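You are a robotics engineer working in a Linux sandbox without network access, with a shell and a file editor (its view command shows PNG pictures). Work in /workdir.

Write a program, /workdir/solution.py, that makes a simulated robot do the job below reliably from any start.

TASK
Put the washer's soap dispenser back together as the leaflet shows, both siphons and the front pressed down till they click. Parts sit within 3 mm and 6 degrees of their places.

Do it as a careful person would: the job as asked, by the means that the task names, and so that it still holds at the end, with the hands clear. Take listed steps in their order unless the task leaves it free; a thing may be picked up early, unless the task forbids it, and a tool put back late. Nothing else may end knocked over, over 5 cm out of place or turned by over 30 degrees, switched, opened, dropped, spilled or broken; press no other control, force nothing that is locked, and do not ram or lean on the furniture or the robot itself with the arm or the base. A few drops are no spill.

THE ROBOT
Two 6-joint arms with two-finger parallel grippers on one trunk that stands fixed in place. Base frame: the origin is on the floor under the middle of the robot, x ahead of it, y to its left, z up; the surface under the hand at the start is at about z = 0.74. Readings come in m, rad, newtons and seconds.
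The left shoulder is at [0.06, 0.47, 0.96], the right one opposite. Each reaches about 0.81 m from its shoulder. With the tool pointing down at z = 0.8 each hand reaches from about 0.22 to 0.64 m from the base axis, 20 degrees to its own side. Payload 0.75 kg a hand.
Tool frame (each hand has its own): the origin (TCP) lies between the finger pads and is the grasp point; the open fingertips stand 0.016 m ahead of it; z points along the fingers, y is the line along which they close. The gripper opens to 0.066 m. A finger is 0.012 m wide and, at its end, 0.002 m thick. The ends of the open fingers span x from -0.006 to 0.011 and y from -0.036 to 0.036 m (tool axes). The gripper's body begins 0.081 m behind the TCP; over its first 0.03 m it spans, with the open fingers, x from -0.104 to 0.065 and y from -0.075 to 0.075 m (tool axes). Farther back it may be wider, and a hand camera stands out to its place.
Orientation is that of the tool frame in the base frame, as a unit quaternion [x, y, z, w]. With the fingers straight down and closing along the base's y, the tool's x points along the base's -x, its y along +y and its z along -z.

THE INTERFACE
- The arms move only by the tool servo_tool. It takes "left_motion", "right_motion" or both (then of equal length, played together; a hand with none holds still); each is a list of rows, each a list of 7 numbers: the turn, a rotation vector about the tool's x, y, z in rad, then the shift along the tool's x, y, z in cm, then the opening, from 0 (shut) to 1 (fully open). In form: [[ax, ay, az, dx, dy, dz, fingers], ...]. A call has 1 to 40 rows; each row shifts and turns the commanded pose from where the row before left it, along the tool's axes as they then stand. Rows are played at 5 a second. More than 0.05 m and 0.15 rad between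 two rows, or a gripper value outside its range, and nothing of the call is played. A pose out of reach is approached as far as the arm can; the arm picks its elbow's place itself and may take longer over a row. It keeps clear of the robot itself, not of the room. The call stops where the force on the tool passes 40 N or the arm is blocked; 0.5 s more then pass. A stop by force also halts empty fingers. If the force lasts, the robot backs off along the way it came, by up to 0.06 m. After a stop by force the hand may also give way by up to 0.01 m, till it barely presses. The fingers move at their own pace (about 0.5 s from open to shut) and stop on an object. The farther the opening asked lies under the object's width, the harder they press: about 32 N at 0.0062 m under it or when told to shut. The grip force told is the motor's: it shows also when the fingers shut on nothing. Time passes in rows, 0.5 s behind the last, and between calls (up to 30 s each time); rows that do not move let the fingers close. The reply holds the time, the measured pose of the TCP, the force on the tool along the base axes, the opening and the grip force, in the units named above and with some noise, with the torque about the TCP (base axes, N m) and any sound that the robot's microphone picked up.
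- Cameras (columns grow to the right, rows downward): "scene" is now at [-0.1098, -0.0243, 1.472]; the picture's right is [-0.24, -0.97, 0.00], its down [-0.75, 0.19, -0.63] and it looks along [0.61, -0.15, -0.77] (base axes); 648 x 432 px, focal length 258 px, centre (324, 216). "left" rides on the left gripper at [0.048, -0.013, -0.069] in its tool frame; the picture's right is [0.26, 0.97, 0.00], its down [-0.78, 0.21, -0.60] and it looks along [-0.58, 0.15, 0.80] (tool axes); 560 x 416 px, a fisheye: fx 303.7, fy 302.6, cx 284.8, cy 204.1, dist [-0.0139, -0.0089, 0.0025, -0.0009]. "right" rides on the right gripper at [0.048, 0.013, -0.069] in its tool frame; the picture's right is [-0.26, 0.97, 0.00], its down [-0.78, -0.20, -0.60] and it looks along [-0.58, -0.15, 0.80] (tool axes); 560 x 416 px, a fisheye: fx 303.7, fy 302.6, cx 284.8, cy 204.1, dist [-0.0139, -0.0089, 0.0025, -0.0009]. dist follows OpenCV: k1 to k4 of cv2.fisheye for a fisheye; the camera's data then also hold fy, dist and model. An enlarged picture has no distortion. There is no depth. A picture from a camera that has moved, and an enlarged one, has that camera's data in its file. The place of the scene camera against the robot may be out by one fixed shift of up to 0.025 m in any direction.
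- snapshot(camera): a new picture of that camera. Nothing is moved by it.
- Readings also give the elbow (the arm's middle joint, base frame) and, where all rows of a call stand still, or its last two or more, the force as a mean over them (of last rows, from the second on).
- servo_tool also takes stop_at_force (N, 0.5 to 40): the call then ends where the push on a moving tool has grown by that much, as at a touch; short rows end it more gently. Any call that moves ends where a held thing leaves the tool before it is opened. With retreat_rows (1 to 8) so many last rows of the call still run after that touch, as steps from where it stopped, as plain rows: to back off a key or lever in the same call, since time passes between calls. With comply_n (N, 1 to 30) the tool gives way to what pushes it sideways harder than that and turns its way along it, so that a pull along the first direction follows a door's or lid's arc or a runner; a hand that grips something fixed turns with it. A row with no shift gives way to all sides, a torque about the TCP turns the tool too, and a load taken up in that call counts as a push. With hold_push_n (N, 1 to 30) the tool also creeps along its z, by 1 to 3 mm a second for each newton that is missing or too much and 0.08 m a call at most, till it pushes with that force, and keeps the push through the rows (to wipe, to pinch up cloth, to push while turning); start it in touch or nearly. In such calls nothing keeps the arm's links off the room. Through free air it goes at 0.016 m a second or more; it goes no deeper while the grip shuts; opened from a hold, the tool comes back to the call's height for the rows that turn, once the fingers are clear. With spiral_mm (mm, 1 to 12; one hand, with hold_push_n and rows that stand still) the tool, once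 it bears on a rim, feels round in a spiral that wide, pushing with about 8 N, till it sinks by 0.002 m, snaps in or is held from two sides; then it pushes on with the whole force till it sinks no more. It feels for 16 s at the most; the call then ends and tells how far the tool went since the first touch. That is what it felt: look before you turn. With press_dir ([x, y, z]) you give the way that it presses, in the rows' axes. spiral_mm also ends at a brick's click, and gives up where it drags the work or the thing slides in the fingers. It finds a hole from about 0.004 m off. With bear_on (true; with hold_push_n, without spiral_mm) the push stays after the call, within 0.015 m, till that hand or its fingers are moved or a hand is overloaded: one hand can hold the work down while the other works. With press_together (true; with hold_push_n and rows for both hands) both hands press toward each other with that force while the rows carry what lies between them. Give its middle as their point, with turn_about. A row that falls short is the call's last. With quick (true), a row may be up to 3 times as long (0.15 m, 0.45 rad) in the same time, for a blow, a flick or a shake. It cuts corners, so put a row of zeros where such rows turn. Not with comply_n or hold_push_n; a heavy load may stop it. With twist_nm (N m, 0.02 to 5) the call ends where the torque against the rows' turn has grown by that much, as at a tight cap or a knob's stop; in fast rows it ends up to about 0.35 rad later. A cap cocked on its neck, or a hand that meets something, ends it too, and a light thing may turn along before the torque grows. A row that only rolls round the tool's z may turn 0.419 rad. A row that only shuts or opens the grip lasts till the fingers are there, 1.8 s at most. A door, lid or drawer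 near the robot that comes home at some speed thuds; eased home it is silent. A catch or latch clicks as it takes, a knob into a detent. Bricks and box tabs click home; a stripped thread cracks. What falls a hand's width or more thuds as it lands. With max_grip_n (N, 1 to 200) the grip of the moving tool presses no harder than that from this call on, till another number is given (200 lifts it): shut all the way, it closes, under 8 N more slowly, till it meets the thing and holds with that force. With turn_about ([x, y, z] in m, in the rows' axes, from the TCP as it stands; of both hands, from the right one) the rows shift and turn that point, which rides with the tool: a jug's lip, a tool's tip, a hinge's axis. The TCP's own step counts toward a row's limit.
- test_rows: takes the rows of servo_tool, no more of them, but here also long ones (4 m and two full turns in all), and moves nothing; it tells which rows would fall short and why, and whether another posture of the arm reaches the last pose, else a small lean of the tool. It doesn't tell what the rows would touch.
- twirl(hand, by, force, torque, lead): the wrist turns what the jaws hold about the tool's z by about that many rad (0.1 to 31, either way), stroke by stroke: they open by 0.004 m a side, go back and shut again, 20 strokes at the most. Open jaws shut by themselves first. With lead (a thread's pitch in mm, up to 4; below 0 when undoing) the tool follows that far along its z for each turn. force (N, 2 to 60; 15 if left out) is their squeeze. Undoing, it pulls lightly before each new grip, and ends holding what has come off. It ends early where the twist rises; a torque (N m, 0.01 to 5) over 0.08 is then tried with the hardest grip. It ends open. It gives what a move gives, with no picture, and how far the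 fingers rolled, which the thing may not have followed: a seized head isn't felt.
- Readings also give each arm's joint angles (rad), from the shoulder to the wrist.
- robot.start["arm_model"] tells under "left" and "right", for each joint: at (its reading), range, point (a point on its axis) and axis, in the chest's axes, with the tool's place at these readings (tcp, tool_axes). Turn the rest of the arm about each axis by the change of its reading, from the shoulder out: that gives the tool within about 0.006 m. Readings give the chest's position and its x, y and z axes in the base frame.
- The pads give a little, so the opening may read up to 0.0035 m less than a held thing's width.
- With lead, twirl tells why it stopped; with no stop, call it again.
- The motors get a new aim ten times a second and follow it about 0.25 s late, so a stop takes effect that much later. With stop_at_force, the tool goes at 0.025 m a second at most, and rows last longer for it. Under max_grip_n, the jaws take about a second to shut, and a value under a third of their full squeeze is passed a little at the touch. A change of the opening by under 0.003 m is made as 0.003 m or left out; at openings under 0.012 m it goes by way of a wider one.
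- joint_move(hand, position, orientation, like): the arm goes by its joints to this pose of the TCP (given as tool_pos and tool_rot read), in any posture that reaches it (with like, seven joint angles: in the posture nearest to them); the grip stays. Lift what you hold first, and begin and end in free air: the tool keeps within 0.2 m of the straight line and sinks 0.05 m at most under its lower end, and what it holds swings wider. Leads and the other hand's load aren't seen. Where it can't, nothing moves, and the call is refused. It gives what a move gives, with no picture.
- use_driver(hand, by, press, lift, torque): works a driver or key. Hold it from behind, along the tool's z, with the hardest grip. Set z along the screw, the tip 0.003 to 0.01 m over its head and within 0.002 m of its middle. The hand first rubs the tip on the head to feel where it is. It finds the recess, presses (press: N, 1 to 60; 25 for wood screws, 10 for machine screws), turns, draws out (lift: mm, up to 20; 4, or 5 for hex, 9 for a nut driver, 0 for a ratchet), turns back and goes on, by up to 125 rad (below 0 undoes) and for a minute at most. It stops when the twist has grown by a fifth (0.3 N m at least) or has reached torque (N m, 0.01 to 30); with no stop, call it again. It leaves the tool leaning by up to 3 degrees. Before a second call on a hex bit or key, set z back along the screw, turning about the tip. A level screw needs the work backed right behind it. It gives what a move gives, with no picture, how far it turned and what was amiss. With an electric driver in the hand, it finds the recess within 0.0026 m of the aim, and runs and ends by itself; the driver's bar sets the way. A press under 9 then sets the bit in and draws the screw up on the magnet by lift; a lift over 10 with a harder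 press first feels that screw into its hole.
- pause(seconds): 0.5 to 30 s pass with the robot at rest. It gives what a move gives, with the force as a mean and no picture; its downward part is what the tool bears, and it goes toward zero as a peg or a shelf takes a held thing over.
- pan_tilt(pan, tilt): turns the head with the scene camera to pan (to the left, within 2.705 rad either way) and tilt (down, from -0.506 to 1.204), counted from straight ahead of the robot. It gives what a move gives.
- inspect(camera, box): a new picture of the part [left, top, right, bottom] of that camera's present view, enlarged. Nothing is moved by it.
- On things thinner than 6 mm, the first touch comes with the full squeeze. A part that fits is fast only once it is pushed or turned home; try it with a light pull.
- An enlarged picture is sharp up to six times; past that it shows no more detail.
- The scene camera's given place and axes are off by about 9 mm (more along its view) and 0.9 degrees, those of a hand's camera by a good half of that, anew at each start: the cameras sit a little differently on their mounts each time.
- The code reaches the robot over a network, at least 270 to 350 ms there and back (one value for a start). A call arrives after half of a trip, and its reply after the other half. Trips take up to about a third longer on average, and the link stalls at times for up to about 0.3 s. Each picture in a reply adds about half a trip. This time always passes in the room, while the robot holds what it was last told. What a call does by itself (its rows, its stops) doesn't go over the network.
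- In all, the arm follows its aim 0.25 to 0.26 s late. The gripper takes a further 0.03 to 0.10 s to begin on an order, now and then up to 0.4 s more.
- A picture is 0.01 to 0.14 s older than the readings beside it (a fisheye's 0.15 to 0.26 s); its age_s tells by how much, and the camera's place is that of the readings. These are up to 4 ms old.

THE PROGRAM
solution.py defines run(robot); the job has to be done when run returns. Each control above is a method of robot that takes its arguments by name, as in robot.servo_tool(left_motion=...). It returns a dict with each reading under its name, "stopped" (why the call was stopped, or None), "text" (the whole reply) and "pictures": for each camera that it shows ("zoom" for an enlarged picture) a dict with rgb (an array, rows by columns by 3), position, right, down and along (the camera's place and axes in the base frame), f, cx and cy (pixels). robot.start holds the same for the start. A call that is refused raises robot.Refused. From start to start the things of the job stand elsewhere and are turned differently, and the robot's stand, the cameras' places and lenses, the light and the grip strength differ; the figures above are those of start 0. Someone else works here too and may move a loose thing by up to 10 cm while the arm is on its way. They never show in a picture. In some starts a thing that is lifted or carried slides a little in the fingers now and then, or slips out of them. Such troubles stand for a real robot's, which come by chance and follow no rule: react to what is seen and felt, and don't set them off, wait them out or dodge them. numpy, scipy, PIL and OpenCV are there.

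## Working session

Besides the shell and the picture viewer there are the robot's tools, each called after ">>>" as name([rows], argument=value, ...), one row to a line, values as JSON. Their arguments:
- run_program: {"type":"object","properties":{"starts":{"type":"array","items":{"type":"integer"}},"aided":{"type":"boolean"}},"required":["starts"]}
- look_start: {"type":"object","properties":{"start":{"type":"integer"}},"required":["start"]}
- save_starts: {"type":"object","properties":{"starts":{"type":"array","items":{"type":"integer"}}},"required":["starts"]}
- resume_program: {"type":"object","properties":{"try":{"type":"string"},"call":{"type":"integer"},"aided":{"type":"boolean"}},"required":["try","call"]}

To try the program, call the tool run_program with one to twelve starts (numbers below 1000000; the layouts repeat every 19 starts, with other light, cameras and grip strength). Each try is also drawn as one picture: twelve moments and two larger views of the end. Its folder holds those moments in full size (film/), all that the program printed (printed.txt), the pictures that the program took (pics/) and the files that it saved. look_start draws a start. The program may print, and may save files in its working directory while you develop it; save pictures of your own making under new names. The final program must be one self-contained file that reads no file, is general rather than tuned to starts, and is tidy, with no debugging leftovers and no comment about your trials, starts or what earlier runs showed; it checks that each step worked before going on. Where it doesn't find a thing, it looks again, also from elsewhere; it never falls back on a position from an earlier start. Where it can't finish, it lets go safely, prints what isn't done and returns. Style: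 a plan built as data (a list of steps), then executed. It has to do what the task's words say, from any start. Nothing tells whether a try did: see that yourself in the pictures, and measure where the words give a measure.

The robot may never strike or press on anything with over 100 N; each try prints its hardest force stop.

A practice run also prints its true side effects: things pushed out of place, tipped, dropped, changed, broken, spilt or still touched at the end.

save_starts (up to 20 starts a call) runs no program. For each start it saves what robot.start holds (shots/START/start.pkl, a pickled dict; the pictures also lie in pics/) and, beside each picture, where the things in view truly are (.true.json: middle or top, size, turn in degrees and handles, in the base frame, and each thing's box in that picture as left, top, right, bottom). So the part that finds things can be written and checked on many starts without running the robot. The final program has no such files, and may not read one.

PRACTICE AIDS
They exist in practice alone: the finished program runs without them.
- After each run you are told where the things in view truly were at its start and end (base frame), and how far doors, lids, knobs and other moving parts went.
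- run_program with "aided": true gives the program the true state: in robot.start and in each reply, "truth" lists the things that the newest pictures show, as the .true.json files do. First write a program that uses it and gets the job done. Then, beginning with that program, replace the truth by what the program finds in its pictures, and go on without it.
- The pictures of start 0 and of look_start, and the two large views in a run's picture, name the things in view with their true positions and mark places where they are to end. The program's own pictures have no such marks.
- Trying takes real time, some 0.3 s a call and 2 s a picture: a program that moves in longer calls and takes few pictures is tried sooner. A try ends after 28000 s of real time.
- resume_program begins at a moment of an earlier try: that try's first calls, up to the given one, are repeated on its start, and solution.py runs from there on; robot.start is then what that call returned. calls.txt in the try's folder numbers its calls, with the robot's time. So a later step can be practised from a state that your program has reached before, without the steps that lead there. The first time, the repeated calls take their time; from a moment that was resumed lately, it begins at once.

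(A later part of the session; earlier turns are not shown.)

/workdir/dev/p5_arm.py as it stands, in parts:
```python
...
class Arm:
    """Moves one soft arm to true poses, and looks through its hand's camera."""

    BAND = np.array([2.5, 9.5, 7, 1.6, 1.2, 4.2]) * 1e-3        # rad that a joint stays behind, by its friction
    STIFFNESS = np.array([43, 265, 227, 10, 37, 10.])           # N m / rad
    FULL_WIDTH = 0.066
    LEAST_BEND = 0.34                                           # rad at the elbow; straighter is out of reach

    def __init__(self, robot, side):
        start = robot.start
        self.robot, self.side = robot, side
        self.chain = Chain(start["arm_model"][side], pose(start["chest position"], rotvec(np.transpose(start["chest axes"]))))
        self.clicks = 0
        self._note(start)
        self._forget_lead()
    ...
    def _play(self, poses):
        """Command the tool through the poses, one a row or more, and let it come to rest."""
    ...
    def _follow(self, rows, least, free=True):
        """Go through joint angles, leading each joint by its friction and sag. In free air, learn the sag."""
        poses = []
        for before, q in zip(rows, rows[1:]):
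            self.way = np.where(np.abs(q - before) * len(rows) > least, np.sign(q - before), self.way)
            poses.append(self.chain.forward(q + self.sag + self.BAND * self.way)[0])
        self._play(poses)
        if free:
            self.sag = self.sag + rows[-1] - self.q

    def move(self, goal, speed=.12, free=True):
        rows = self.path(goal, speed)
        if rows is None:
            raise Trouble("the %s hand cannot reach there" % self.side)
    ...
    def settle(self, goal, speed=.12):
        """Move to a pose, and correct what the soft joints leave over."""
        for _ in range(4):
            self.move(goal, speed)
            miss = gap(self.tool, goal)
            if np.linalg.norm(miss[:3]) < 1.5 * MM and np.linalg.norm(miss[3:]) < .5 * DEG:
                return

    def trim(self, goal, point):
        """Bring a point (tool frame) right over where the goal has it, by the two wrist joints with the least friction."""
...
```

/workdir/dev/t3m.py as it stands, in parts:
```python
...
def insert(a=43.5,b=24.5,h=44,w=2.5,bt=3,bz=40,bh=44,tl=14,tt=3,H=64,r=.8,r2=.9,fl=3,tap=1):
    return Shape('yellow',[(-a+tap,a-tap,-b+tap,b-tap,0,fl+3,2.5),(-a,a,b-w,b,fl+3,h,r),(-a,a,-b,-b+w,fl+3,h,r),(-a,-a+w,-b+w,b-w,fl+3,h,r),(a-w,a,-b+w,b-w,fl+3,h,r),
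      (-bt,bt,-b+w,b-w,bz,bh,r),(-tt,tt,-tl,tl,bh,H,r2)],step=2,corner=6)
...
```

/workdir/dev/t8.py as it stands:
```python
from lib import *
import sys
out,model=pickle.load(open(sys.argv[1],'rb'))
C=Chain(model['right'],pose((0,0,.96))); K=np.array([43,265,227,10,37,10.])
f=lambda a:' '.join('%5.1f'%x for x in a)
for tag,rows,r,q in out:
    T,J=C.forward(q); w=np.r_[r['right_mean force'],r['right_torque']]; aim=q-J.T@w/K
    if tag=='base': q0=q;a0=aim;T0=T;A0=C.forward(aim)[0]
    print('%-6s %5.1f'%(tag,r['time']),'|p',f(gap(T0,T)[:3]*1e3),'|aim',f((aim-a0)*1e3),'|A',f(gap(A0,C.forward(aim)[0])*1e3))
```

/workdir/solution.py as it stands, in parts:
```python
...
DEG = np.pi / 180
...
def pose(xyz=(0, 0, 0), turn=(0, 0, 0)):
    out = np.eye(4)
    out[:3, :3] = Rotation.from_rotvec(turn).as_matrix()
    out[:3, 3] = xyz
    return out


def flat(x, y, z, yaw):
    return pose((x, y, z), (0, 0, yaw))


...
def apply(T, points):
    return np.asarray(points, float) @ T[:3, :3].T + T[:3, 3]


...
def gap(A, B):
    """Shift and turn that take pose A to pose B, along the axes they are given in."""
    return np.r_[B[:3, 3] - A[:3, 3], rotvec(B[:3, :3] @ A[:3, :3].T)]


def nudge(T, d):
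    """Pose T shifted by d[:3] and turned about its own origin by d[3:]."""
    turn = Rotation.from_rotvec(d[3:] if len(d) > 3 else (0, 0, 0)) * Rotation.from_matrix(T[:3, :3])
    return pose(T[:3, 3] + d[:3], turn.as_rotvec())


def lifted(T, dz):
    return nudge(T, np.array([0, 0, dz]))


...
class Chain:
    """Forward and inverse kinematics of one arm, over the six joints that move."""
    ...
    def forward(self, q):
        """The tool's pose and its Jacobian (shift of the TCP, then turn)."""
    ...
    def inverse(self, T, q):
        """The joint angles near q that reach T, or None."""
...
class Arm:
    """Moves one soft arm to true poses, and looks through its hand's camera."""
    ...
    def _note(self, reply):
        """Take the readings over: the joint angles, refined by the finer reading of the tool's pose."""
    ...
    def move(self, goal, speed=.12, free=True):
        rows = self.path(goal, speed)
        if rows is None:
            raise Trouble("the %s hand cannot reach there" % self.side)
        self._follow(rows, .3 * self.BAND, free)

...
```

```bash
cd /workdir/dev; python3 t8.py ../runs/010_start0/log.pkl | sed 's/  */ /g'
```

```text
base 14.3 |p 0.0 0.0 0.0 |aim 0.0 0.0 0.0 0.0 0.0 0.0 |A 0.0 0.0 0.0 0.0 0.0 0.0
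tiny1 16.1 |p 0.1 0.2 0.2 |aim 3.4 1.5 0.9 -0.7 4.5 0.9 |A -2.3 0.2 -1.5 -5.7 4.0 3.7
tiny1 17.9 |p -0.2 0.4 0.0 |aim 4.7 1.3 1.6 0.7 10.2 1.2 |A -4.0 -0.1 -2.0 -9.6 9.2 5.7
tiny1 19.7 |p -0.0 0.7 0.2 |aim 4.7 2.5 1.3 -3.5 14.3 3.4 |A -4.0 -1.1 -3.0 -15.8 9.8 5.3
tiny1 21.5 |p -0.0 0.8 -0.0 |aim 3.0 4.2 1.8 -9.6 17.5 2.2 |A -2.9 -2.9 -4.6 -23.6 7.9 6.3
tiny1 23.4 |p -0.1 0.9 -0.0 |aim 2.1 4.1 2.4 -7.2 21.9 3.8 |A -3.4 -3.7 -4.9 -25.7 13.4 4.4
tiny1 25.2 |p 0.1 1.1 0.1 |aim 6.9 4.5 1.1 -2.7 23.7 1.3 |A -6.4 -1.6 -4.6 -23.8 16.4 11.3
tiny1 27.0 |p 0.0 1.2 -0.0 |aim 6.9 5.8 2.3 -4.2 26.6 4.2 |A -6.8 -2.5 -6.0 -28.8 19.7 9.5
tiny1 28.8 |p 0.0 1.2 -0.0 |aim 5.3 5.7 2.6 -10.2 28.6 2.3 |A -5.5 -4.0 -6.4 -34.2 15.6 11.1
tiny6 31.6 |p 0.1 1.5 -0.2 |aim 6.7 7.2 1.6 -10.7 33.4 1.7 |A -6.6 -4.1 -7.2 -38.5 18.3 14.1
tiny6 34.4 |p 0.0 1.5 -0.3 |aim 8.1 7.6 2.1 -9.1 35.5 4.3 |A -7.9 -3.9 -7.7 -39.7 22.3 13.3
tiny6 37.2 |p -0.1 1.6 -0.5 |aim 5.8 7.6 2.4 -11.6 37.4 1.8 |A -6.7 -5.3 -8.0 -43.1 20.9 14.1
tiny6 40.0 |p -0.2 1.7 -0.5 |aim 10.8 8.1 3.1 -5.9 41.6 2.3 |A -10.6 -3.8 -8.6 -43.8 28.8 18.7
tiny6 42.8 |p -0.2 1.8 -0.7 |aim 10.5 8.8 3.1 -8.3 42.0 1.9 |A -10.2 -4.2 -9.1 -46.0 27.4 19.2
tiny6 45.6 |p -0.2 1.8 -0.7 |aim 9.6 8.9 3.4 -10.1 42.9 2.5 |A -9.7 -4.8 -9.3 -48.1 27.0 18.3
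.1mm 47.4 |p -0.2 1.8 -0.8 |aim 9.4 9.3 3.8 -10.6 43.7 2.5 |A -9.7 -5.2 -9.8 -49.6 27.6 18.3
.1mm 49.2 |p -0.3 1.9 -0.9 |aim 10.4 8.5 3.3 -10.8 44.0 0.9 |A -10.1 -4.8 -9.2 -49.0 26.3 20.8
.1mm 51.0 |p -0.2 1.9 -0.8 |aim 11.4 9.9 3.8 -8.7 47.2 3.8 |A -11.4 -4.9 -10.3 -51.6 32.0 19.5
.1mm 52.9 |p -0.3 1.9 -0.9 |aim 9.3 9.8 3.5 -5.8 45.5 6.7 |A -10.5 -4.9 -9.9 -48.3 34.2 14.0
.1mm 54.7 |p -0.3 1.8 -1.0 |aim 12.6 10.2 4.9 -10.2 49.9 1.6 |A -12.3 -5.2 -11.0 -55.8 32.6 23.6
.1mm 56.5 |p -0.4 1.9 -1.0 |aim 10.6 10.0 4.7 -10.3 50.1 4.1 |A -11.3 -5.9 -10.8 -55.5 33.3 19.3
roll 58.3 |p -0.4 1.9 -1.1 |aim 13.3 9.9 4.5 -8.3 49.9 1.3 |A -12.9 -4.7 -10.7 -54.1 33.5 24.4
roll 60.1 |p -0.4 1.9 -1.2 |aim 8.3 10.8 5.2 -15.8 50.6 5.4 |A -9.6 -7.4 -11.7 -60.2 30.6 16.7
roll 61.9 |p -0.4 2.0 -1.4 |aim 7.0 10.3 3.8 -15.2 49.6 5.1 |A -8.7 -7.4 -10.9 -57.6 29.3 15.3
roll 63.8 |p -0.4 2.0 -1.5 |aim 14.2 10.9 4.3 -4.6 51.1 3.3 |A -14.0 -4.2 -11.1 -53.4 38.3 23.2
roll 65.6 |p -0.4 2.0 -1.5 |aim 5.5 10.9 4.2 -20.3 49.4 2.6 |A -7.3 -8.4 -11.6 -61.4 24.9 16.9
roll 67.4 |p -0.4 2.0 -1.5 |aim 4.8 10.9 4.2 -15.2 50.0 5.2 |A -7.8 -8.2 -11.4 -58.7 30.2 13.2
stop 69.2 |p -0.4 2.0 -1.6 |aim 8.3 10.9 4.2 -11.8 51.2 5.5 |A -10.1 -6.9 -11.3 -57.5 33.6 16.2
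stop 71.0 |p -0.4 2.0 -1.6 |aim 5.8 11.2 4.7 -17.0 53.0 1.7 |A -8.5 -8.6 -12.0 -62.8 29.8 18.3
stop 72.8 |p -0.6 2.1 -1.7 |aim 7.7 11.3 4.7 -15.4 52.2 3.6 |A -9.5 -7.7 -11.9 -61.3 31.3 18.0
stop 74.6 |p -0.6 2.1 -1.7 |aim 13.6 11.0 4.5 -9.2 53.1 2.7 |A -13.4 -5.2 -11.5 -57.9 35.9 24.2
stop 76.4 |p -0.6 2.1 -1.8 |aim 11.4 11.0 4.6 -7.5 53.5 4.6 |A -12.6 -5.8 -11.5 -57.2 38.3 20.1
stop 78.5 |p -0.7 2.1 -1.8 |aim 10.9 11.2 4.9 -10.3 53.9 5.5 |A -12.0 -6.4 -11.8 -59.5 37.1 19.1
quick 80.3 |p -0.7 2.1 -1.9 |aim 9.8 11.6 5.1 -7.4 53.4 9.0 |A -11.9 -6.4 -12.0 -57.7 40.6 14.3
quick 82.1 |p -0.7 2.1 -1.9 |aim 8.0 12.0 5.1 -13.2 52.1 6.5 |A -10.0 -7.5 -12.4 -60.6 34.6 15.3
quick 83.9 |p -0.7 2.1 -2.0 |aim 14.1 12.1 5.4 -9.5 54.4 3.3 |A -13.9 -5.5 -12.5 -60.6 37.9 24.4
quick 85.7 |p -0.7 2.1 -2.0 |aim 7.0 11.5 4.9 -9.5 53.4 8.1 |A -10.2 -7.5 -11.9 -58.7 38.6 12.6
quick 87.5 |p -0.7 2.1 -2.0 |aim 10.0 11.7 5.3 -11.8 54.7 2.1 |A -11.6 -7.1 -12.3 -61.8 35.7 21.8
quick 89.3 |p -0.7 2.1 -2.0 |aim 10.5 10.8 4.7 -4.7 54.0 7.4 |A -12.6 -5.8 -11.3 -55.6 41.8 16.2
comply 91.1 |p -0.7 2.1 -2.0 |aim 10.9 11.8 5.4 -7.4 55.4 8.1 |A -12.7 -6.4 -12.3 -59.7 41.7 16.6
comply 92.9 |p -0.7 2.1 -2.0 |aim 11.9 11.1 4.8 -6.3 53.2 3.6 |A -13.0 -5.5 -11.6 -56.5 39.0 21.2
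comply 94.7 |p -0.7 2.1 -2.1 |aim 9.7 11.6 5.2 -10.4 54.5 9.6 |A -11.6 -7.0 -12.2 -60.5 39.3 14.2
comply 96.5 |p -0.7 2.1 -2.1 |aim 10.6 11.5 5.2 -12.0 55.3 4.0 |A -11.9 -7.0 -12.2 -62.1 36.4 20.8
base 105.7 |p 0.0 0.0 0.0 |aim 0.0 0.0 0.0 0.0 0.0 0.0 |A 0.0 0.0 0.0 0.0 0.0 0.0
tiny1 107.5 |p -0.1 -0.1 -0.0 |aim 1.2 -0.4 -0.4 4.8 -0.9 3.0 |A -0.3 1.3 0.3 4.5 0.4 -4.0
tiny1 109.3 |p -0.4 -0.1 -0.1 |aim 1.5 -1.1 0.2 5.2 -3.1 0.1 |A -0.2 1.6 0.3 5.9 -1.4 -0.9
tiny1 111.2 |p -0.5 -0.3 0.1 |aim 0.4 -2.2 0.1 0.5 -6.6 1.6 |A 1.1 0.8 0.7 4.4 -7.5 -1.6
tiny1 113.0 |p -0.6 -0.3 0.1 |aim 2.1 -2.9 -0.8 2.1 -8.6 -0.4 |A 1.4 2.0 1.2 7.4 -10.1 1.4
tiny1 114.8 |p -0.6 -0.4 0.2 |aim -0.3 -3.3 -1.6 0.3 -11.0 0.0 |A 2.6 1.3 1.5 7.5 -13.9 -0.6
tiny1 116.6 |p -0.6 -0.7 0.1 |aim 0.8 -3.2 -1.2 2.8 -12.9 -1.2 |A 2.4 2.1 1.4 10.2 -14.2 0.6
tiny1 118.4 |p -0.6 -0.9 0.4 |aim 0.8 -4.1 -0.5 1.8 -13.0 -1.3 |A 2.3 1.9 1.5 9.6 -14.8 1.1
tiny1 120.2 |p -0.6 -1.0 0.4 |aim 1.0 -4.6 -1.3 1.3 -15.5 -0.4 |A 3.0 2.2 1.9 10.9 -18.4 0.5
tiny6 123.0 |p -0.6 -1.0 0.4 |aim 2.1 -4.6 -1.9 4.3 -18.1 -2.3 |A 3.2 3.4 2.1 14.8 -20.1 2.3
tiny6 125.8 |p -0.6 -1.1 0.5 |aim 1.6 -5.2 -2.5 1.1 -19.8 -4.0 |A 4.1 3.0 2.4 13.7 -24.0 4.8
tiny6 128.6 |p -0.9 -1.3 0.7 |aim 0.7 -6.8 -1.2 -0.4 -21.3 -3.1 |A 4.3 2.4 2.6 13.2 -26.2 3.7
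tiny6 131.4 |p -0.9 -1.4 0.8 |aim 1.6 -7.3 -2.4 -2.5 -24.0 -3.1 |A 5.2 2.8 3.1 13.7 -30.9 5.5
tiny6 134.2 |p -0.8 -1.4 0.8 |aim 0.5 -7.3 -2.8 -1.9 -24.3 -3.0 |A 5.5 2.6 3.2 14.4 -31.3 4.0
tiny6 137.0 |p -0.8 -1.4 1.0 |aim 2.4 -7.3 -3.1 1.5 -26.3 -5.0 |A 5.3 4.0 3.3 18.3 -31.9 6.4
.1mm 138.8 |p -0.8 -1.4 1.2 |aim 3.6 -8.2 -3.4 2.4 -26.3 -6.1 |A 5.1 4.6 3.7 19.6 -32.6 8.2
.1mm 140.7 |p -0.5 -1.3 1.4 |aim -0.3 -7.7 -3.9 -4.3 -26.1 -3.8 |A 6.4 2.3 3.6 14.0 -35.1 5.0
.1mm 142.5 |p -0.4 -1.5 1.4 |aim 0.9 -7.8 -3.9 2.6 -25.8 -2.9 |A 5.6 3.8 3.7 19.4 -32.2 2.3
.1mm 144.3 |p -0.5 -1.5 1.5 |aim 1.1 -8.1 -3.8 2.1 -26.5 -3.9 |A 5.8 3.8 3.8 19.4 -33.3 3.7
.1mm 146.1 |p -0.6 -1.6 1.6 |aim 0.1 -8.3 -5.2 -0.1 -27.8 -5.9 |A 6.7 3.5 4.2 19.0 -36.7 5.7
.1mm 147.9 |p -0.6 -1.6 1.6 |aim 1.2 -7.9 -4.2 2.8 -26.2 -2.3 |A 5.7 4.0 3.9 20.0 -32.9 1.8
roll 149.7 |p -0.8 -1.7 1.6 |aim 2.0 -8.7 -2.9 8.9 -24.5 1.7 |A 4.4 4.9 3.8 23.6 -28.4 -4.0
roll 151.5 |p -0.9 -1.8 1.9 |aim 2.2 -9.5 -2.6 4.3 -26.6 -1.0 |A 5.1 4.4 4.0 21.2 -32.5 0.9
roll 153.3 |p -0.9 -1.7 1.9 |aim 1.5 -9.3 -2.2 10.4 -25.2 2.8 |A 4.3 4.9 3.8 25.1 -28.2 -6.4
roll 155.2 |p -0.9 -1.7 1.9 |aim 1.4 -9.8 -3.0 9.7 -27.7 3.8 |A 5.1 5.2 4.2 26.2 -31.9 -7.1
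roll 156.9 |p -0.9 -1.7 1.9 |aim -0.4 -9.9 -2.8 1.6 -26.2 -0.2 |A 5.8 3.2 4.2 19.2 -33.9 -1.2
roll 158.8 |p -0.9 -1.7 2.0 |aim 0.4 -9.7 -3.0 12.0 -27.3 5.8 |A 5.0 5.2 4.2 27.8 -30.5 -11.3
stop 160.5 |p -0.9 -1.7 2.0 |aim 3.6 -10.0 -3.3 13.0 -28.5 -0.2 |A 4.7 6.5 4.4 29.6 -31.7 -2.4
stop 162.3 |p -1.0 -1.6 2.0 |aim 1.1 -10.0 -3.4 8.4 -28.2 1.7 |A 5.5 5.0 4.4 25.8 -33.4 -4.8
stop 164.2 |p -1.0 -1.7 2.0 |aim 1.0 -9.9 -3.4 4.3 -29.3 0.6 |A 6.0 4.4 4.3 23.0 -36.0 -1.9
stop 166.0 |p -0.9 -1.7 2.1 |aim 3.2 -10.0 -3.1 7.2 -29.0 0.9 |A 5.3 5.5 4.3 25.1 -34.3 -1.4
stop 167.8 |p -0.9 -1.7 2.1 |aim 1.7 -10.1 -3.5 10.9 -29.9 4.0 |A 5.5 5.8 4.5 28.6 -34.0 -7.7
stop 169.6 |p -1.0 -1.7 2.4 |aim -1.7 -11.0 -2.6 0.8 -28.9 5.0 |A 6.5 2.8 4.5 20.1 -37.3 -7.4
quick 171.4 |p -0.9 -1.7 2.5 |aim 2.6 -11.2 -2.9 8.7 -29.3 -1.0 |A 5.3 5.6 4.7 26.9 -34.9 -0.7
quick 173.2 |p -0.9 -1.7 2.5 |aim -1.3 -11.2 -3.4 1.6 -31.4 -1.0 |A 7.0 3.5 4.8 22.5 -40.1 -1.4
quick 175.0 |p -0.9 -1.7 2.5 |aim 0.3 -11.5 -3.4 5.2 -30.8 0.9 |A 6.4 4.5 4.9 25.1 -38.4 -3.4
quick 176.8 |p -0.9 -1.8 2.6 |aim 0.1 -11.8 -3.9 4.5 -31.1 -1.0 |A 6.7 4.4 5.2 25.2 -39.7 -1.3
quick 178.6 |p -0.9 -1.8 2.6 |aim -0.6 -11.5 -3.7 6.9 -32.1 4.9 |A 6.7 4.6 5.0 27.1 -39.1 -9.0
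quick 180.4 |p -0.9 -1.8 2.6 |aim 2.8 -11.6 -3.5 4.9 -31.3 -1.1 |A 6.1 5.3 5.0 25.3 -39.1 1.4
comply 182.2 |p -0.9 -1.8 2.6 |aim 0.6 -11.5 -3.6 2.6 -31.1 -2.0 |A 6.6 4.2 5.0 23.4 -39.9 1.1
comply 184.0 |p -0.9 -1.8 2.6 |aim -0.9 -11.6 -3.7 0.4 -32.5 -2.1 |A 7.4 3.5 5.0 22.3 -42.2 0.6
comply 185.8 |p -0.9 -1.8 2.6 |aim -1.7 -11.7 -3.9 -1.7 -32.6 0.9 |A 7.8 3.0 5.1 20.8 -43.5 -2.3
comply 187.6 |p -0.9 -1.7 2.7 |aim 2.7 -11.7 -4.1 8.3 -33.5 -3.0 |A 6.4 6.1 5.2 29.4 -40.3 1.5
```

```bash
cd /workdir; cat > /tmp/body.py <<'E'

import pickle
def down(p,yaw,pitch=0): return flat(*p,yaw*DEG)@np.diag([-1.,1,-1,1])@pose(turn=(0,pitch*DEG,0))
def run(robot):
    L,R=Arm(robot,'left'),Arm(robot,'right')
    L.move(down([.42,.33,1.02],0))
    out=[]
    def go(tag,d,n=1,**k):
        d=np.array(d,float)*1e-3; rows=[]
        for i in range(n):
            sh,tu=d.reshape(2,3)@R.aim[:3,:3]; rows.append([*tu,*(100*sh),1.]); R.aim=nudge(R.aim,d)
        r=robot.servo_tool(right_motion=np.array(rows).tolist()+[[0]*6+[1]]*6,**k); R._note(r); out.append((tag,R.aim.copy(),{k:v for k,v in r.items() if k!='text'},R.q.copy()))
    R.move(down([.48,-.47,.92],0)); go('base',[0]*6)
    for i in range(16): go('x',[.25,0,0,0,0,0])
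    for i in range(16): go('pitch',[0,0,0,0,1.5,0])
    for i in range(10): go('z1.2',[0,0,-1.2,0,0,0])
    for i in range(6): go('z5',[0,0,-5,0,0,0])
    for i in range(12): go('y',[0,.4,0,0,0,0])
    for i in range(12): go('roll',[0,0,0,2,0,0])
    for i in range(10): go('xcomp',[.25,0,0,0,0,0],comply_n=30)
    pickle.dump((out,robot.start['arm_model']),open('log.pkl','wb'))
E
cat dev/p[1-5]*.py /tmp/body.py > solution.py; python3 -c "import solution"
cat > dev/t8.py <<'E'
from lib import *
import sys
out,model=pickle.load(open(sys.argv[1],'rb'))
C=Chain(model['right'],pose((0,0,.96))); K=np.array([43,265,227,10,37,10.])
f=lambda a:' '.join('%5.1f'%x for x in a)
for tag,A,r,q in out:
    T,J=C.forward(q); aim=q.copy(); c=C.inverse(A,q)
    aim[:3]-=(J[:3,:3].T@np.array(r['right_mean force']))/K[:3]*1.1
    if tag=='base': q0=q;T0=T
    print('%-6s'%tag,'|p',f(gap(T0,T)[:3]*1e3),'|aim-cmd',f((aim-c)*1e3),'|A',f(gap(A,C.forward(aim)[0])*1e3))
E
```

```text
(no output)
```

>>> run_program(starts=[0])

```text
start 0: the program ran to its end; ended at 192 s after 85 calls; force stops 0; side effects: none; picture: runs/011_start0/film.png
truly, at the start (base frame, m): soap dispenser middle [0.447, 0.073, 0.765], turned -164.0 degrees; soap divider middle [0.429, -0.348, 0.778], turned -82.0 degrees; prewash insert middle [0.448, -0.154, 0.778], turned -97.0 degrees; bleach siphon middle [0.364, -0.247, 0.774], turned 76.0 degrees; softener siphon middle [0.442, -0.257, 0.774], turned -172.0 degrees; dispenser front middle [0.439, -0.422, 0.786], turned -82.0 degrees; draining board middle [0.421, -0.291, 0.752], turned -82.0 degrees; network plug middle [0.566, -0.538, 0.746], turned 90.0 degrees; dispenser leaflet middle [0.767, -0.15, 0.873], turned -81.0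 degrees; network plug middle [0.566, -0.582, 0.746], turned 90.0 degrees; bottom letter boxes door middle [0.547, -0.706, 1.07], turned to 0.0 degrees (shut 0.0, open 105.0); power plug middle [0.568, -0.638, 0.745], turned 90.0 degrees
truly, at the end (base frame, m): soap dispenser middle [0.447, 0.073, 0.765], turned -164.0 degrees; soap divider middle [0.429, -0.348, 0.778], turned -82.0 degrees; prewash insert middle [0.448, -0.154, 0.778], turned -97.0 degrees; bleach siphon middle [0.364, -0.247, 0.774], turned 76.0 degrees; softener siphon middle [0.442, -0.257, 0.774], turned -172.0 degrees; dispenser front middle [0.439, -0.422, 0.786], turned -82.0 degrees; network plug middle [0.566, -0.538, 0.746], turned 90.0 degrees; network plug middle [0.566, -0.582, 0.746], turned 90.0 degrees; draining board middle [0.421, -0.291, 0.752], turned -82.0 degrees; power plug middle [0.568, -0.638, 0.745], turned 90.0 degrees; blue network lead middle [0.698, -0.56, 0.743]; bottom letter boxes door middle [0.547, -0.706, 1.07], turned to 0.0 degrees (shut 0.0, open 105.0); black power lead middle [0.698, -0.66, 0.742]; teal t-shirt middle [0.63, 0.433, 0.781], its own corners (two of the hem, then the upper outer ends) [[0.694, 0.433, 0.746], [0.633, 0.43, 0.746], [0.595, 0.527, 0.746], [0.68, 0.352, 0.746]], the middle of its top edge [0.555, 0.462, 0.751], 18% lying open; washing tub middle [0.715, 0.44, 0.777], turned 0.0 degrees; third letter boxes door middle [0.547, -0.706, 1.21], turned to 0.0 degrees (shut 0.0, open 105.0)
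truly, parts that move: bottom letter boxes door turns from 0 (shut) to 105 (open) degrees: 0 at the start, 0 to 0 on the way, 0 at the end; third letter boxes door turns from 0 (shut) to 105 (open) degrees: 0 at the start, 0 to 0 on the way, 0 at the end
```

```bash
cd /workdir/dev; python3 t8.py ../runs/011_start0/log.pkl | sed 's/  */ /g'
```

```text
base |p 0.0 0.0 0.0 |aim-cmd -2.2 -4.1 -6.4 7.4 3.8 7.1 |A 1.4 0.4 3.5 6.9 -6.7 -11.9
x |p 0.4 -0.1 0.2 |aim-cmd 0.4 -3.4 -4.5 7.3 3.6 7.0 |A 0.8 1.5 2.7 6.8 -4.3 -9.4
x |p 0.8 -0.2 0.3 |aim-cmd -0.9 -5.1 -5.3 7.2 2.9 7.0 |A 1.3 1.0 3.6 6.7 -7.5 -10.5
x |p 1.1 -0.3 0.6 |aim-cmd -0.2 -4.9 -4.2 7.2 2.8 7.0 |A 1.0 1.2 3.2 6.7 -6.3 -9.8
x |p 1.4 -0.3 0.4 |aim-cmd -1.6 -4.0 -2.3 7.0 2.3 5.4 |A 0.4 0.6 2.4 6.5 -4.0 -9.6
x |p 1.7 -0.4 0.6 |aim-cmd -2.6 -4.1 -1.9 6.9 2.3 5.3 |A 0.3 0.2 2.3 6.4 -3.7 -10.5
x |p 1.8 -0.5 0.7 |aim-cmd 0.2 -5.1 -0.4 6.9 1.8 5.3 |A -0.0 1.4 2.3 6.4 -3.7 -7.6
x |p 1.9 -0.6 0.8 |aim-cmd 0.9 -5.7 -0.6 6.8 1.3 5.3 |A 0.2 1.6 2.6 6.3 -5.0 -6.9
x |p 2.2 -0.9 1.0 |aim-cmd -2.4 -5.8 0.7 7.0 1.3 5.1 |A -0.2 0.3 2.3 6.5 -3.8 -10.0
x |p 2.5 -0.9 0.8 |aim-cmd -3.5 -6.3 -1.2 7.0 0.6 5.1 |A 0.5 -0.2 3.0 6.5 -6.9 -11.2
x |p 2.8 -0.8 1.0 |aim-cmd -4.9 -6.7 -1.9 7.1 0.2 5.1 |A 0.8 -0.7 3.4 6.6 -8.4 -12.5
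x |p 2.8 -0.9 1.1 |aim-cmd -2.4 -7.5 -0.6 7.0 1.1 5.1 |A 0.3 0.3 3.4 6.5 -7.0 -10.0
x |p 3.1 -1.0 1.3 |aim-cmd -2.4 -8.2 -1.8 7.0 1.0 5.0 |A 0.7 0.3 4.0 6.5 -8.9 -10.0
x |p 3.0 -1.0 1.1 |aim-cmd 1.2 -8.4 -2.5 7.0 1.5 5.0 |A 0.8 1.8 4.3 6.5 -9.4 -6.3
x |p 3.3 -1.0 1.2 |aim-cmd 1.6 -8.4 -1.5 6.9 1.2 5.0 |A 0.6 2.0 4.0 6.4 -8.7 -5.9
x |p 3.8 -1.0 1.1 |aim-cmd 1.6 -7.3 -0.9 6.9 1.3 5.0 |A 0.3 2.0 3.4 6.4 -7.0 -5.9
x |p 3.7 -1.1 1.0 |aim-cmd -2.2 -8.7 -1.9 7.1 0.9 3.4 |A 0.7 0.4 4.2 6.6 -9.6 -8.1
pitch |p 4.1 -1.2 1.2 |aim-cmd -0.2 -8.9 -0.7 7.0 -1.4 3.3 |A 0.9 1.2 4.0 6.5 -11.0 -6.1
pitch |p 4.4 -1.2 1.0 |aim-cmd 2.1 -8.2 1.0 7.0 -3.5 3.3 |A 0.7 2.2 3.2 6.5 -10.7 -3.8
pitch |p 4.7 -1.2 1.1 |aim-cmd -0.8 -8.1 2.9 7.0 -5.2 3.3 |A 0.5 0.9 2.6 6.5 -10.3 -6.7
pitch |p 4.8 -1.3 1.2 |aim-cmd 1.0 -9.2 4.3 6.9 -7.2 3.3 |A 0.5 1.7 2.7 6.4 -12.1 -4.8
pitch |p 5.1 -1.3 1.3 |aim-cmd 1.7 -9.3 5.4 6.9 -8.9 3.3 |A 0.5 2.0 2.5 6.4 -12.8 -4.2
pitch |p 3.4 -1.0 0.9 |aim-cmd -8.5 -9.6 -3.2 10.7 1.5 2.0 |A 1.1 -1.6 5.0 9.9 -11.4 -14.3
pitch |p 3.7 -1.1 1.1 |aim-cmd -4.2 -10.3 -1.0 10.6 -0.6 2.0 |A 0.9 0.2 4.7 9.9 -12.0 -10.0
pitch |p 4.1 -1.2 1.0 |aim-cmd -6.6 -7.6 3.5 10.8 -2.2 0.3 |A -0.3 -0.8 2.3 10.0 -6.3 -10.8
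pitch |p 4.2 -1.1 1.1 |aim-cmd -6.8 -9.0 5.0 10.8 -4.2 0.3 |A -0.3 -0.9 2.4 10.0 -8.2 -11.0
pitch |p 4.2 -1.1 1.1 |aim-cmd -5.2 -9.3 7.6 12.2 -6.2 0.1 |A -0.7 0.1 1.9 11.3 -8.0 -9.7
pitch |p 4.3 -1.2 1.1 |aim-cmd -5.1 -9.6 9.3 12.3 -8.4 0.0 |A -0.8 0.1 1.5 11.4 -8.7 -9.6
pitch |p 3.5 -1.5 0.8 |aim-cmd -3.3 -11.2 1.8 10.8 -4.1 0.1 |A 0.7 0.6 4.3 10.0 -13.6 -7.3
pitch |p 3.9 -1.5 1.1 |aim-cmd -6.2 -11.2 3.1 10.8 -5.8 0.1 |A 0.7 -0.6 3.9 10.0 -13.9 -10.2
pitch |p 4.0 -1.4 1.2 |aim-cmd -3.5 -12.1 5.0 10.9 -7.9 0.1 |A 0.5 0.6 3.8 10.1 -15.0 -7.5
pitch |p 4.3 -1.5 1.4 |aim-cmd -5.2 -12.7 6.5 10.8 -10.0 0.1 |A 0.5 -0.2 3.6 10.0 -16.3 -9.2
pitch |p 3.4 -1.5 0.8 |aim-cmd 0.7 -8.5 -4.7 10.3 3.5 -0.2 |A 1.1 2.2 5.0 9.6 -9.8 -2.7
z1.2 |p 4.1 -1.6 0.9 |aim-cmd 1.3 -6.1 -1.2 10.2 5.4 -0.2 |A -0.4 2.5 3.0 9.5 -2.0 -2.1
z1.2 |p 4.6 -1.7 -0.3 |aim-cmd -2.8 -4.8 -4.0 10.1 5.8 -0.3 |A 0.3 0.7 3.2 9.4 -3.0 -6.2
z1.2 |p 5.4 -1.7 -0.7 |aim-cmd -0.8 -3.6 -2.7 10.1 5.4 -0.3 |A -0.1 1.6 2.3 9.4 -1.0 -4.2
z1.2 |p 6.1 -1.7 -0.8 |aim-cmd 0.9 -3.3 -0.4 10.1 5.6 -0.3 |A -0.8 2.3 1.6 9.4 1.8 -2.6
z1.2 |p 6.5 -1.8 -2.6 |aim-cmd 1.8 -1.5 -3.7 10.0 5.6 -0.3 |A 0.1 2.6 1.7 9.3 0.3 -1.6
z1.2 |p 6.5 -1.8 -2.9 |aim-cmd 4.8 -1.6 0.1 10.0 7.2 -0.3 |A -1.4 3.9 0.7 9.3 5.7 1.4
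z1.2 |p 7.1 -1.9 -3.6 |aim-cmd 2.2 -1.2 -1.6 8.6 7.1 -0.1 |A -0.9 2.6 1.0 8.0 4.3 -0.9
z1.2 |p 7.3 -1.7 -5.4 |aim-cmd 4.6 0.5 -4.0 8.8 7.8 -0.0 |A -0.3 3.6 0.9 8.1 4.3 1.3
z1.2 |p 7.6 -2.0 -6.1 |aim-cmd 1.8 0.3 -3.8 8.6 7.4 -0.1 |A -0.3 2.4 1.0 7.9 3.8 -1.4
z1.2 |p 7.3 -1.9 -8.0 |aim-cmd 2.2 -0.0 1.2 8.6 3.8 -0.1 |A -1.1 2.5 -0.3 7.9 5.0 -1.1
z5 |p 7.9 -1.8 -12.3 |aim-cmd 2.1 0.9 -2.1 8.9 6.0 0.3 |A -0.6 2.5 0.2 8.2 4.8 -1.8
z5 |p 7.7 -1.8 -17.3 |aim-cmd 1.8 -0.8 -0.9 8.9 4.7 0.3 |A -0.6 2.4 0.6 8.1 3.1 -2.2
z5 |p 7.5 -2.1 -22.4 |aim-cmd -2.1 -0.4 0.5 8.7 4.9 0.2 |A -1.1 0.7 0.1 7.8 5.0 -6.0
z5 |p 7.4 -1.9 -27.8 |aim-cmd -0.4 -0.1 0.3 8.8 5.2 0.2 |A -1.1 1.4 0.0 7.9 5.3 -4.5
z5 |p 8.1 -2.1 -32.2 |aim-cmd 1.5 0.5 -1.8 8.7 5.8 0.2 |A -0.6 2.2 0.3 7.7 4.6 -2.6
z5 |p 7.8 -1.9 -36.5 |aim-cmd 0.3 -2.0 -1.5 8.8 7.6 0.3 |A -0.8 1.7 1.3 7.8 4.1 -4.1
y |p 7.3 -1.7 -36.9 |aim-cmd 0.5 -2.5 -0.7 8.6 7.2 -0.6 |A -1.0 1.8 1.3 7.7 4.0 -3.0
y |p 7.1 -1.7 -37.6 |aim-cmd 2.5 -1.9 -1.4 8.6 6.9 -1.5 |A -0.7 2.6 1.2 7.7 3.5 -0.0
y |p 6.9 -1.7 -38.0 |aim-cmd 2.9 -1.5 1.2 8.6 6.4 -2.4 |A -1.6 2.8 0.4 7.7 6.2 1.3
y |p 6.5 -1.6 -38.2 |aim-cmd -2.8 -2.7 -1.3 8.7 6.0 -3.3 |A -0.5 0.4 1.5 7.8 2.1 -3.6
y |p 6.3 -1.3 -38.5 |aim-cmd 3.9 -3.3 -2.1 8.7 6.3 -4.4 |A -0.3 3.2 2.0 7.8 1.0 4.3
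y |p 6.3 -1.0 -38.5 |aim-cmd 4.7 -2.6 -0.5 8.2 6.3 -3.5 |A -0.9 3.4 1.3 7.3 3.3 4.4
y |p 6.3 -0.9 -38.8 |aim-cmd -0.2 -2.1 -0.9 8.2 6.3 -4.4 |A -0.8 1.4 1.1 7.4 3.4 0.4
y |p 6.1 -0.8 -39.0 |aim-cmd 0.6 -2.2 -1.2 8.3 6.5 -5.3 |A -0.7 1.7 1.3 7.5 3.2 2.0
y |p 6.2 -0.5 -39.3 |aim-cmd 0.5 -0.9 3.7 8.6 4.0 -6.1 |A -2.0 1.7 -0.6 7.7 6.9 2.6
y |p 6.0 -0.0 -39.6 |aim-cmd 3.4 -2.4 1.2 8.3 4.2 -6.0 |A -1.1 2.9 0.7 7.5 3.1 5.5
y |p 5.8 1.2 -39.6 |aim-cmd 5.1 -2.2 1.6 8.1 4.4 -4.7 |A -1.3 3.6 0.5 7.2 3.9 5.9
y |p 5.7 1.3 -39.7 |aim-cmd 3.7 -2.5 1.4 8.1 4.4 -5.6 |A -1.2 3.0 0.7 7.3 3.3 5.5
roll |p 5.5 1.8 -40.0 |aim-cmd 0.7 -2.1 1.9 8.0 4.1 -2.2 |A -1.3 1.7 0.4 7.1 4.0 -0.9
roll |p 5.5 2.0 -40.0 |aim-cmd 0.6 -1.9 2.2 7.3 4.1 -0.4 |A -1.4 1.5 0.3 6.4 4.5 -2.5
roll |p 5.4 2.0 -40.1 |aim-cmd 1.3 -1.3 2.6 5.1 4.2 1.6 |A -1.6 1.5 -0.1 4.5 5.5 -2.7
roll |p 5.5 2.1 -40.7 |aim-cmd 4.0 -1.2 1.6 3.0 2.9 3.6 |A -1.1 2.2 0.1 2.5 3.5 -1.0
roll |p 5.8 4.0 -40.6 |aim-cmd -3.0 -0.7 3.5 11.1 2.3 2.3 |A -1.6 0.7 -0.6 9.8 5.2 -10.5
roll |p 5.7 3.9 -40.7 |aim-cmd -0.8 -0.7 3.5 8.9 2.3 4.2 |A -1.6 1.2 -0.6 7.7 5.2 -9.2
roll |p 5.4 3.9 -40.9 |aim-cmd -0.2 -1.1 4.5 6.7 2.2 6.2 |A -1.8 1.1 -0.6 5.7 5.6 -9.5
roll |p 5.3 4.0 -40.9 |aim-cmd -1.1 -1.2 4.5 4.8 2.2 8.1 |A -1.8 0.4 -0.6 4.0 5.6 -11.4
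roll |p 5.4 4.0 -41.1 |aim-cmd 2.5 -1.0 4.6 2.4 0.6 9.7 |A -1.6 1.5 -0.8 1.8 4.5 -8.3
roll |p 5.4 4.0 -41.1 |aim-cmd 1.6 -0.8 5.0 0.2 0.7 11.7 |A -1.8 0.7 -0.9 -0.2 5.1 -10.1
roll |p 5.4 4.6 -41.2 |aim-cmd -2.9 -0.6 4.5 10.9 0.6 -3.1 |A -1.6 0.7 -0.9 9.7 4.5 -4.9
roll |p 5.4 4.5 -41.2 |aim-cmd -3.5 -0.5 4.7 8.5 0.6 -1.2 |A -1.6 0.0 -1.0 7.6 4.7 -6.3
xcomp |p 5.3 4.5 -41.2 |aim-cmd -0.8 -1.5 5.4 8.5 0.2 -1.2 |A -1.7 1.2 -0.7 7.5 4.1 -3.5
xcomp |p 5.3 4.5 -41.3 |aim-cmd -1.8 -2.0 6.8 8.5 -0.3 -1.3 |A -2.0 0.7 -0.8 7.5 4.4 -4.6
xcomp |p 5.1 4.1 -41.2 |aim-cmd -2.6 -5.3 1.8 8.7 0.8 -1.5 |A -0.3 0.5 1.9 7.8 -2.8 -5.2
xcomp |p 5.2 4.0 -41.1 |aim-cmd -3.8 -6.2 2.6 8.9 0.3 -3.2 |A -0.4 -0.1 2.0 7.9 -3.4 -4.8
xcomp |p 5.3 4.1 -41.1 |aim-cmd -4.8 -6.7 4.4 8.9 -0.2 -3.2 |A -0.9 -0.4 1.8 8.0 -2.6 -5.8
xcomp |p 5.5 4.0 -40.9 |aim-cmd -1.3 -6.8 4.7 8.9 -0.2 -3.2 |A -0.9 1.0 1.7 7.9 -2.5 -2.3
xcomp |p 5.5 4.0 -40.9 |aim-cmd -1.7 -7.5 6.1 8.9 -0.6 -3.2 |A -1.3 0.9 1.7 7.9 -2.2 -2.7
xcomp |p 5.7 4.0 -41.1 |aim-cmd 1.1 -8.0 4.1 8.8 -1.1 -3.2 |A -0.5 2.0 2.4 7.9 -5.2 0.2
xcomp |p 5.8 4.0 -41.1 |aim-cmd 0.9 -7.7 6.6 8.9 -1.7 -3.3 |A -1.2 2.0 1.6 7.9 -3.0 -0.1
xcomp |p 6.1 3.9 -41.1 |aim-cmd -2.4 -8.6 5.1 8.6 -2.4 -3.6 |A -0.5 0.5 2.4 7.6 -6.1 -2.9
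```

```bash
cd /workdir; python3 - <<'E'
s=open('dev/p5_arm.py').read()
s=s.replace("""        self._play(poses)
        if free:
""","""        if free:
            poses.insert(-1, poses[-1] @ pose(turn=(0, 0, self.SHAKE)))
            self.way[5] = -1
        self._play(poses)
        if free:
""")
s=s.replace("""    FULL_WIDTH = 0.066
""","""    SHAKE = 0.03                                                # rad of roll: the motors ignore a last turn much smaller
    FULL_WIDTH = 0.066
""")
open('dev/p5_arm.py','w').write(s)
E
python3 - <<'E'
s=open('/workdir/dev/p5_arm.py').read()
s=s.replace("""self.way)
            poses.append""","""self.way)
            self.way[5] = -1 if free else self.way[5]
            poses.append""").replace("""            self.way[5] = -1
        self._play""","""        self._play""")
open('/workdir/dev/p5_arm.py','w').write(s)
E
cat > /tmp/body.py <<'E'

def down(p,yaw,pitch=0): return flat(*p,yaw*DEG)@np.diag([-1.,1,-1,1])@pose(turn=(0,pitch*DEG,0))
np.set_printoptions(precision=1,suppress=True,linewidth=170)
def run(robot):
    L,R=Arm(robot,'left'),Arm(robot,'right')
    L.move(down([.42,.33,1.02],0))
    rng=np.random.default_rng(0); P=np.array([0,0,.05]); log=open('log.txt','w'); n=[0]
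    p0=R._play
    def play(p): n[0]+=1; p0(p)
    R._play=play
    def rep(tag,T):
        d=gap(T,R.tool); print(tag,n[0],(apply(R.tool,P)-apply(T,P))*1e3,d[3:]/DEG,R.sag*1e3,''.join('+' if w>0 else '-' for w in R.way),file=log); n[0]=0
    for base in(down([.38,0.05,.92],90,-25),down([.38,-.3,.92],0)):
        for k in range(3): R.move(base); rep('base',base)
        for i in range(4):
            T=nudge(base,np.r_[rng.normal(size=3)*.0015,rng.normal(size=3)*.005])
            R.settle(T); rep('s',T); R.trim(T,P); rep('   t',T)
        for dz in(-.01,-.005,-.005,-.02):
            T=lifted(R.tool,dz); R.move(T,.03); rep('dz',T); R.trim(T,P); rep('   t',T)
    log.close()
E
cat dev/p[1-5]*.py /tmp/body.py > solution.py; python3 -c "import solution"
```

```text
(no output)
```

>>> resume_program(try="runs/011_start0", call=1)

```text
start 0: the program crashed; ended at 5 s after 0 calls; force stops 0; side effects: none; picture: runs/012_start0/film.png
truly, at the start (base frame, m): soap dispenser middle [0.447, 0.073, 0.765], turned -164.0 degrees; soap divider middle [0.429, -0.348, 0.778], turned -82.0 degrees; prewash insert middle [0.448, -0.154, 0.778], turned -97.0 degrees; bleach siphon middle [0.364, -0.247, 0.774], turned 76.0 degrees; softener siphon middle [0.442, -0.257, 0.774], turned -172.0 degrees; dispenser front middle [0.439, -0.422, 0.786], turned -82.0 degrees; draining board middle [0.421, -0.291, 0.752], turned -82.0 degrees; network plug middle [0.566, -0.538, 0.746], turned 90.0 degrees; dispenser leaflet middle [0.767, -0.15, 0.873], turned -81.0 degrees; network plug middle [0.566, -0.582, 0.746], turned 90.0 degrees; bottom letter boxes door middle [0.547, -0.706, 1.07], turned to 0.0 degrees (shut 0.0, open 105.0); power plug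 middle [0.568, -0.638, 0.745], turned 90.0 degrees
truly, at the end (base frame, m): soap dispenser middle [0.447, 0.073, 0.765], turned -164.0 degrees; soap divider middle [0.429, -0.348, 0.778], turned -82.0 degrees; prewash insert middle [0.448, -0.154, 0.778], turned -97.0 degrees; bleach siphon middle [0.364, -0.247, 0.774], turned 76.0 degrees; softener siphon middle [0.442, -0.257, 0.774], turned -172.0 degrees; dispenser front middle [0.439, -0.422, 0.786], turned -82.0 degrees; draining board middle [0.421, -0.291, 0.752], turned -82.0 degrees; teal t-shirt middle [0.63, 0.433, 0.781], its own corners (two of the hem, then the upper outer ends) [[0.694, 0.433, 0.746], [0.633, 0.43, 0.746], [0.595, 0.527, 0.746], [0.68, 0.352, 0.746]], the middle of its top edge [0.555, 0.462, 0.751], 18% lying open; network plug middle [0.566, -0.538, 0.746], turned 90.0 degrees; dispenser leaflet middle [0.767, -0.15, 0.873], turned -81.0 degrees; network plug middle [0.566, -0.582, 0.746], turned 90.0 degrees; washing tub middle [0.715, 0.44, 0.777], turned 0.0 degrees; bottom letter boxes door middle [0.547, -0.706, 1.07], turned to 0.0 degrees (shut 0.0, open 105.0); power plug middle [0.568, -0.638, 0.745], turned 90.0 degrees
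truly, parts that move: bottom letter boxes door turns from 0 (shut) to 105 (open) degrees: 0 at the start, 0 to 0 on the way, 0 at the end
Traceback (most recent call last):
  File "solution.py", line 598, in run
    L,R=Arm(robot,'left'),Arm(robot,'right')
        ~~~^^^^^^^^^^^^^^
  File "solution.py", line 453, in __init__
    self.eye = inv(self.read) @ camera_pose(start["pictures"][side])
                                            ~~~~~~~~~~~~~~~~~^^^^^^
KeyError: 'left'
```

```bash
cd /workdir; ls runs | tail -1; cat runs/012*/log.txt | sed 's/  */ /g'
```

```text
012_start0cat: 'runs/012*/log.txt': No such file or directory
```

>>> run_program(starts=[0])

```text
start 0: the program ran to its end; ended at 193 s after 104 calls; force stops 0; side effects: none; picture: runs/013_start0/film.png
truly, at the start (base frame, m): soap dispenser middle [0.447, 0.073, 0.765], turned -164.0 degrees; soap divider middle [0.429, -0.348, 0.778], turned -82.0 degrees; prewash insert middle [0.448, -0.154, 0.778], turned -97.0 degrees; bleach siphon middle [0.364, -0.247, 0.774], turned 76.0 degrees; softener siphon middle [0.442, -0.257, 0.774], turned -172.0 degrees; dispenser front middle [0.439, -0.422, 0.786], turned -82.0 degrees; draining board middle [0.421, -0.291, 0.752], turned -82.0 degrees; network plug middle [0.566, -0.538, 0.746], turned 90.0 degrees; dispenser leaflet middle [0.767, -0.15, 0.873], turned -81.0 degrees; network plug middle [0.566, -0.582, 0.746], turned 90.0 degrees; bottom letter boxes door middle [0.547, -0.706, 1.07], turned to 0.0 degrees (shut 0.0, open 105.0); power plug middle [0.568, -0.638, 0.745], turned 90.0 degrees
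truly, at the end (base frame, m): soap dispenser middle [0.447, 0.073, 0.765], turned -164.0 degrees; soap divider middle [0.429, -0.348, 0.778], turned -82.0 degrees; prewash insert middle [0.448, -0.154, 0.778], turned -97.0 degrees; bleach siphon middle [0.364, -0.247, 0.774], turned 76.0 degrees; softener siphon middle [0.442, -0.257, 0.774], turned -172.0 degrees; dispenser front middle [0.439, -0.422, 0.786], turned -82.0 degrees; draining board middle [0.421, -0.291, 0.752], turned -82.0 degrees; teal t-shirt middle [0.63, 0.433, 0.781], its own corners (two of the hem, then the upper outer ends) [[0.694, 0.433, 0.746], [0.633, 0.43, 0.746], [0.595, 0.527, 0.746], [0.68, 0.352, 0.746]], the middle of its top edge [0.555, 0.462, 0.751], 18% lying open; network plug middle [0.566, -0.538, 0.746], turned 90.0 degrees; network plug middle [0.566, -0.582, 0.746], turned 90.0 degrees; washing tub middle [0.715, 0.44, 0.777], turned 0.0 degrees; dispenser leaflet middle [0.767, -0.15, 0.873], turned -81.0 degrees; power plug middle [0.568, -0.638, 0.745], turned 90.0 degrees; blue network lead middle [0.698, -0.56, 0.743]
truly, parts that move: bottom letter boxes door turns from 0 (shut) to 105 (open) degrees: 0 at the start, 0 to 0 on the way, 0 at the end
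```

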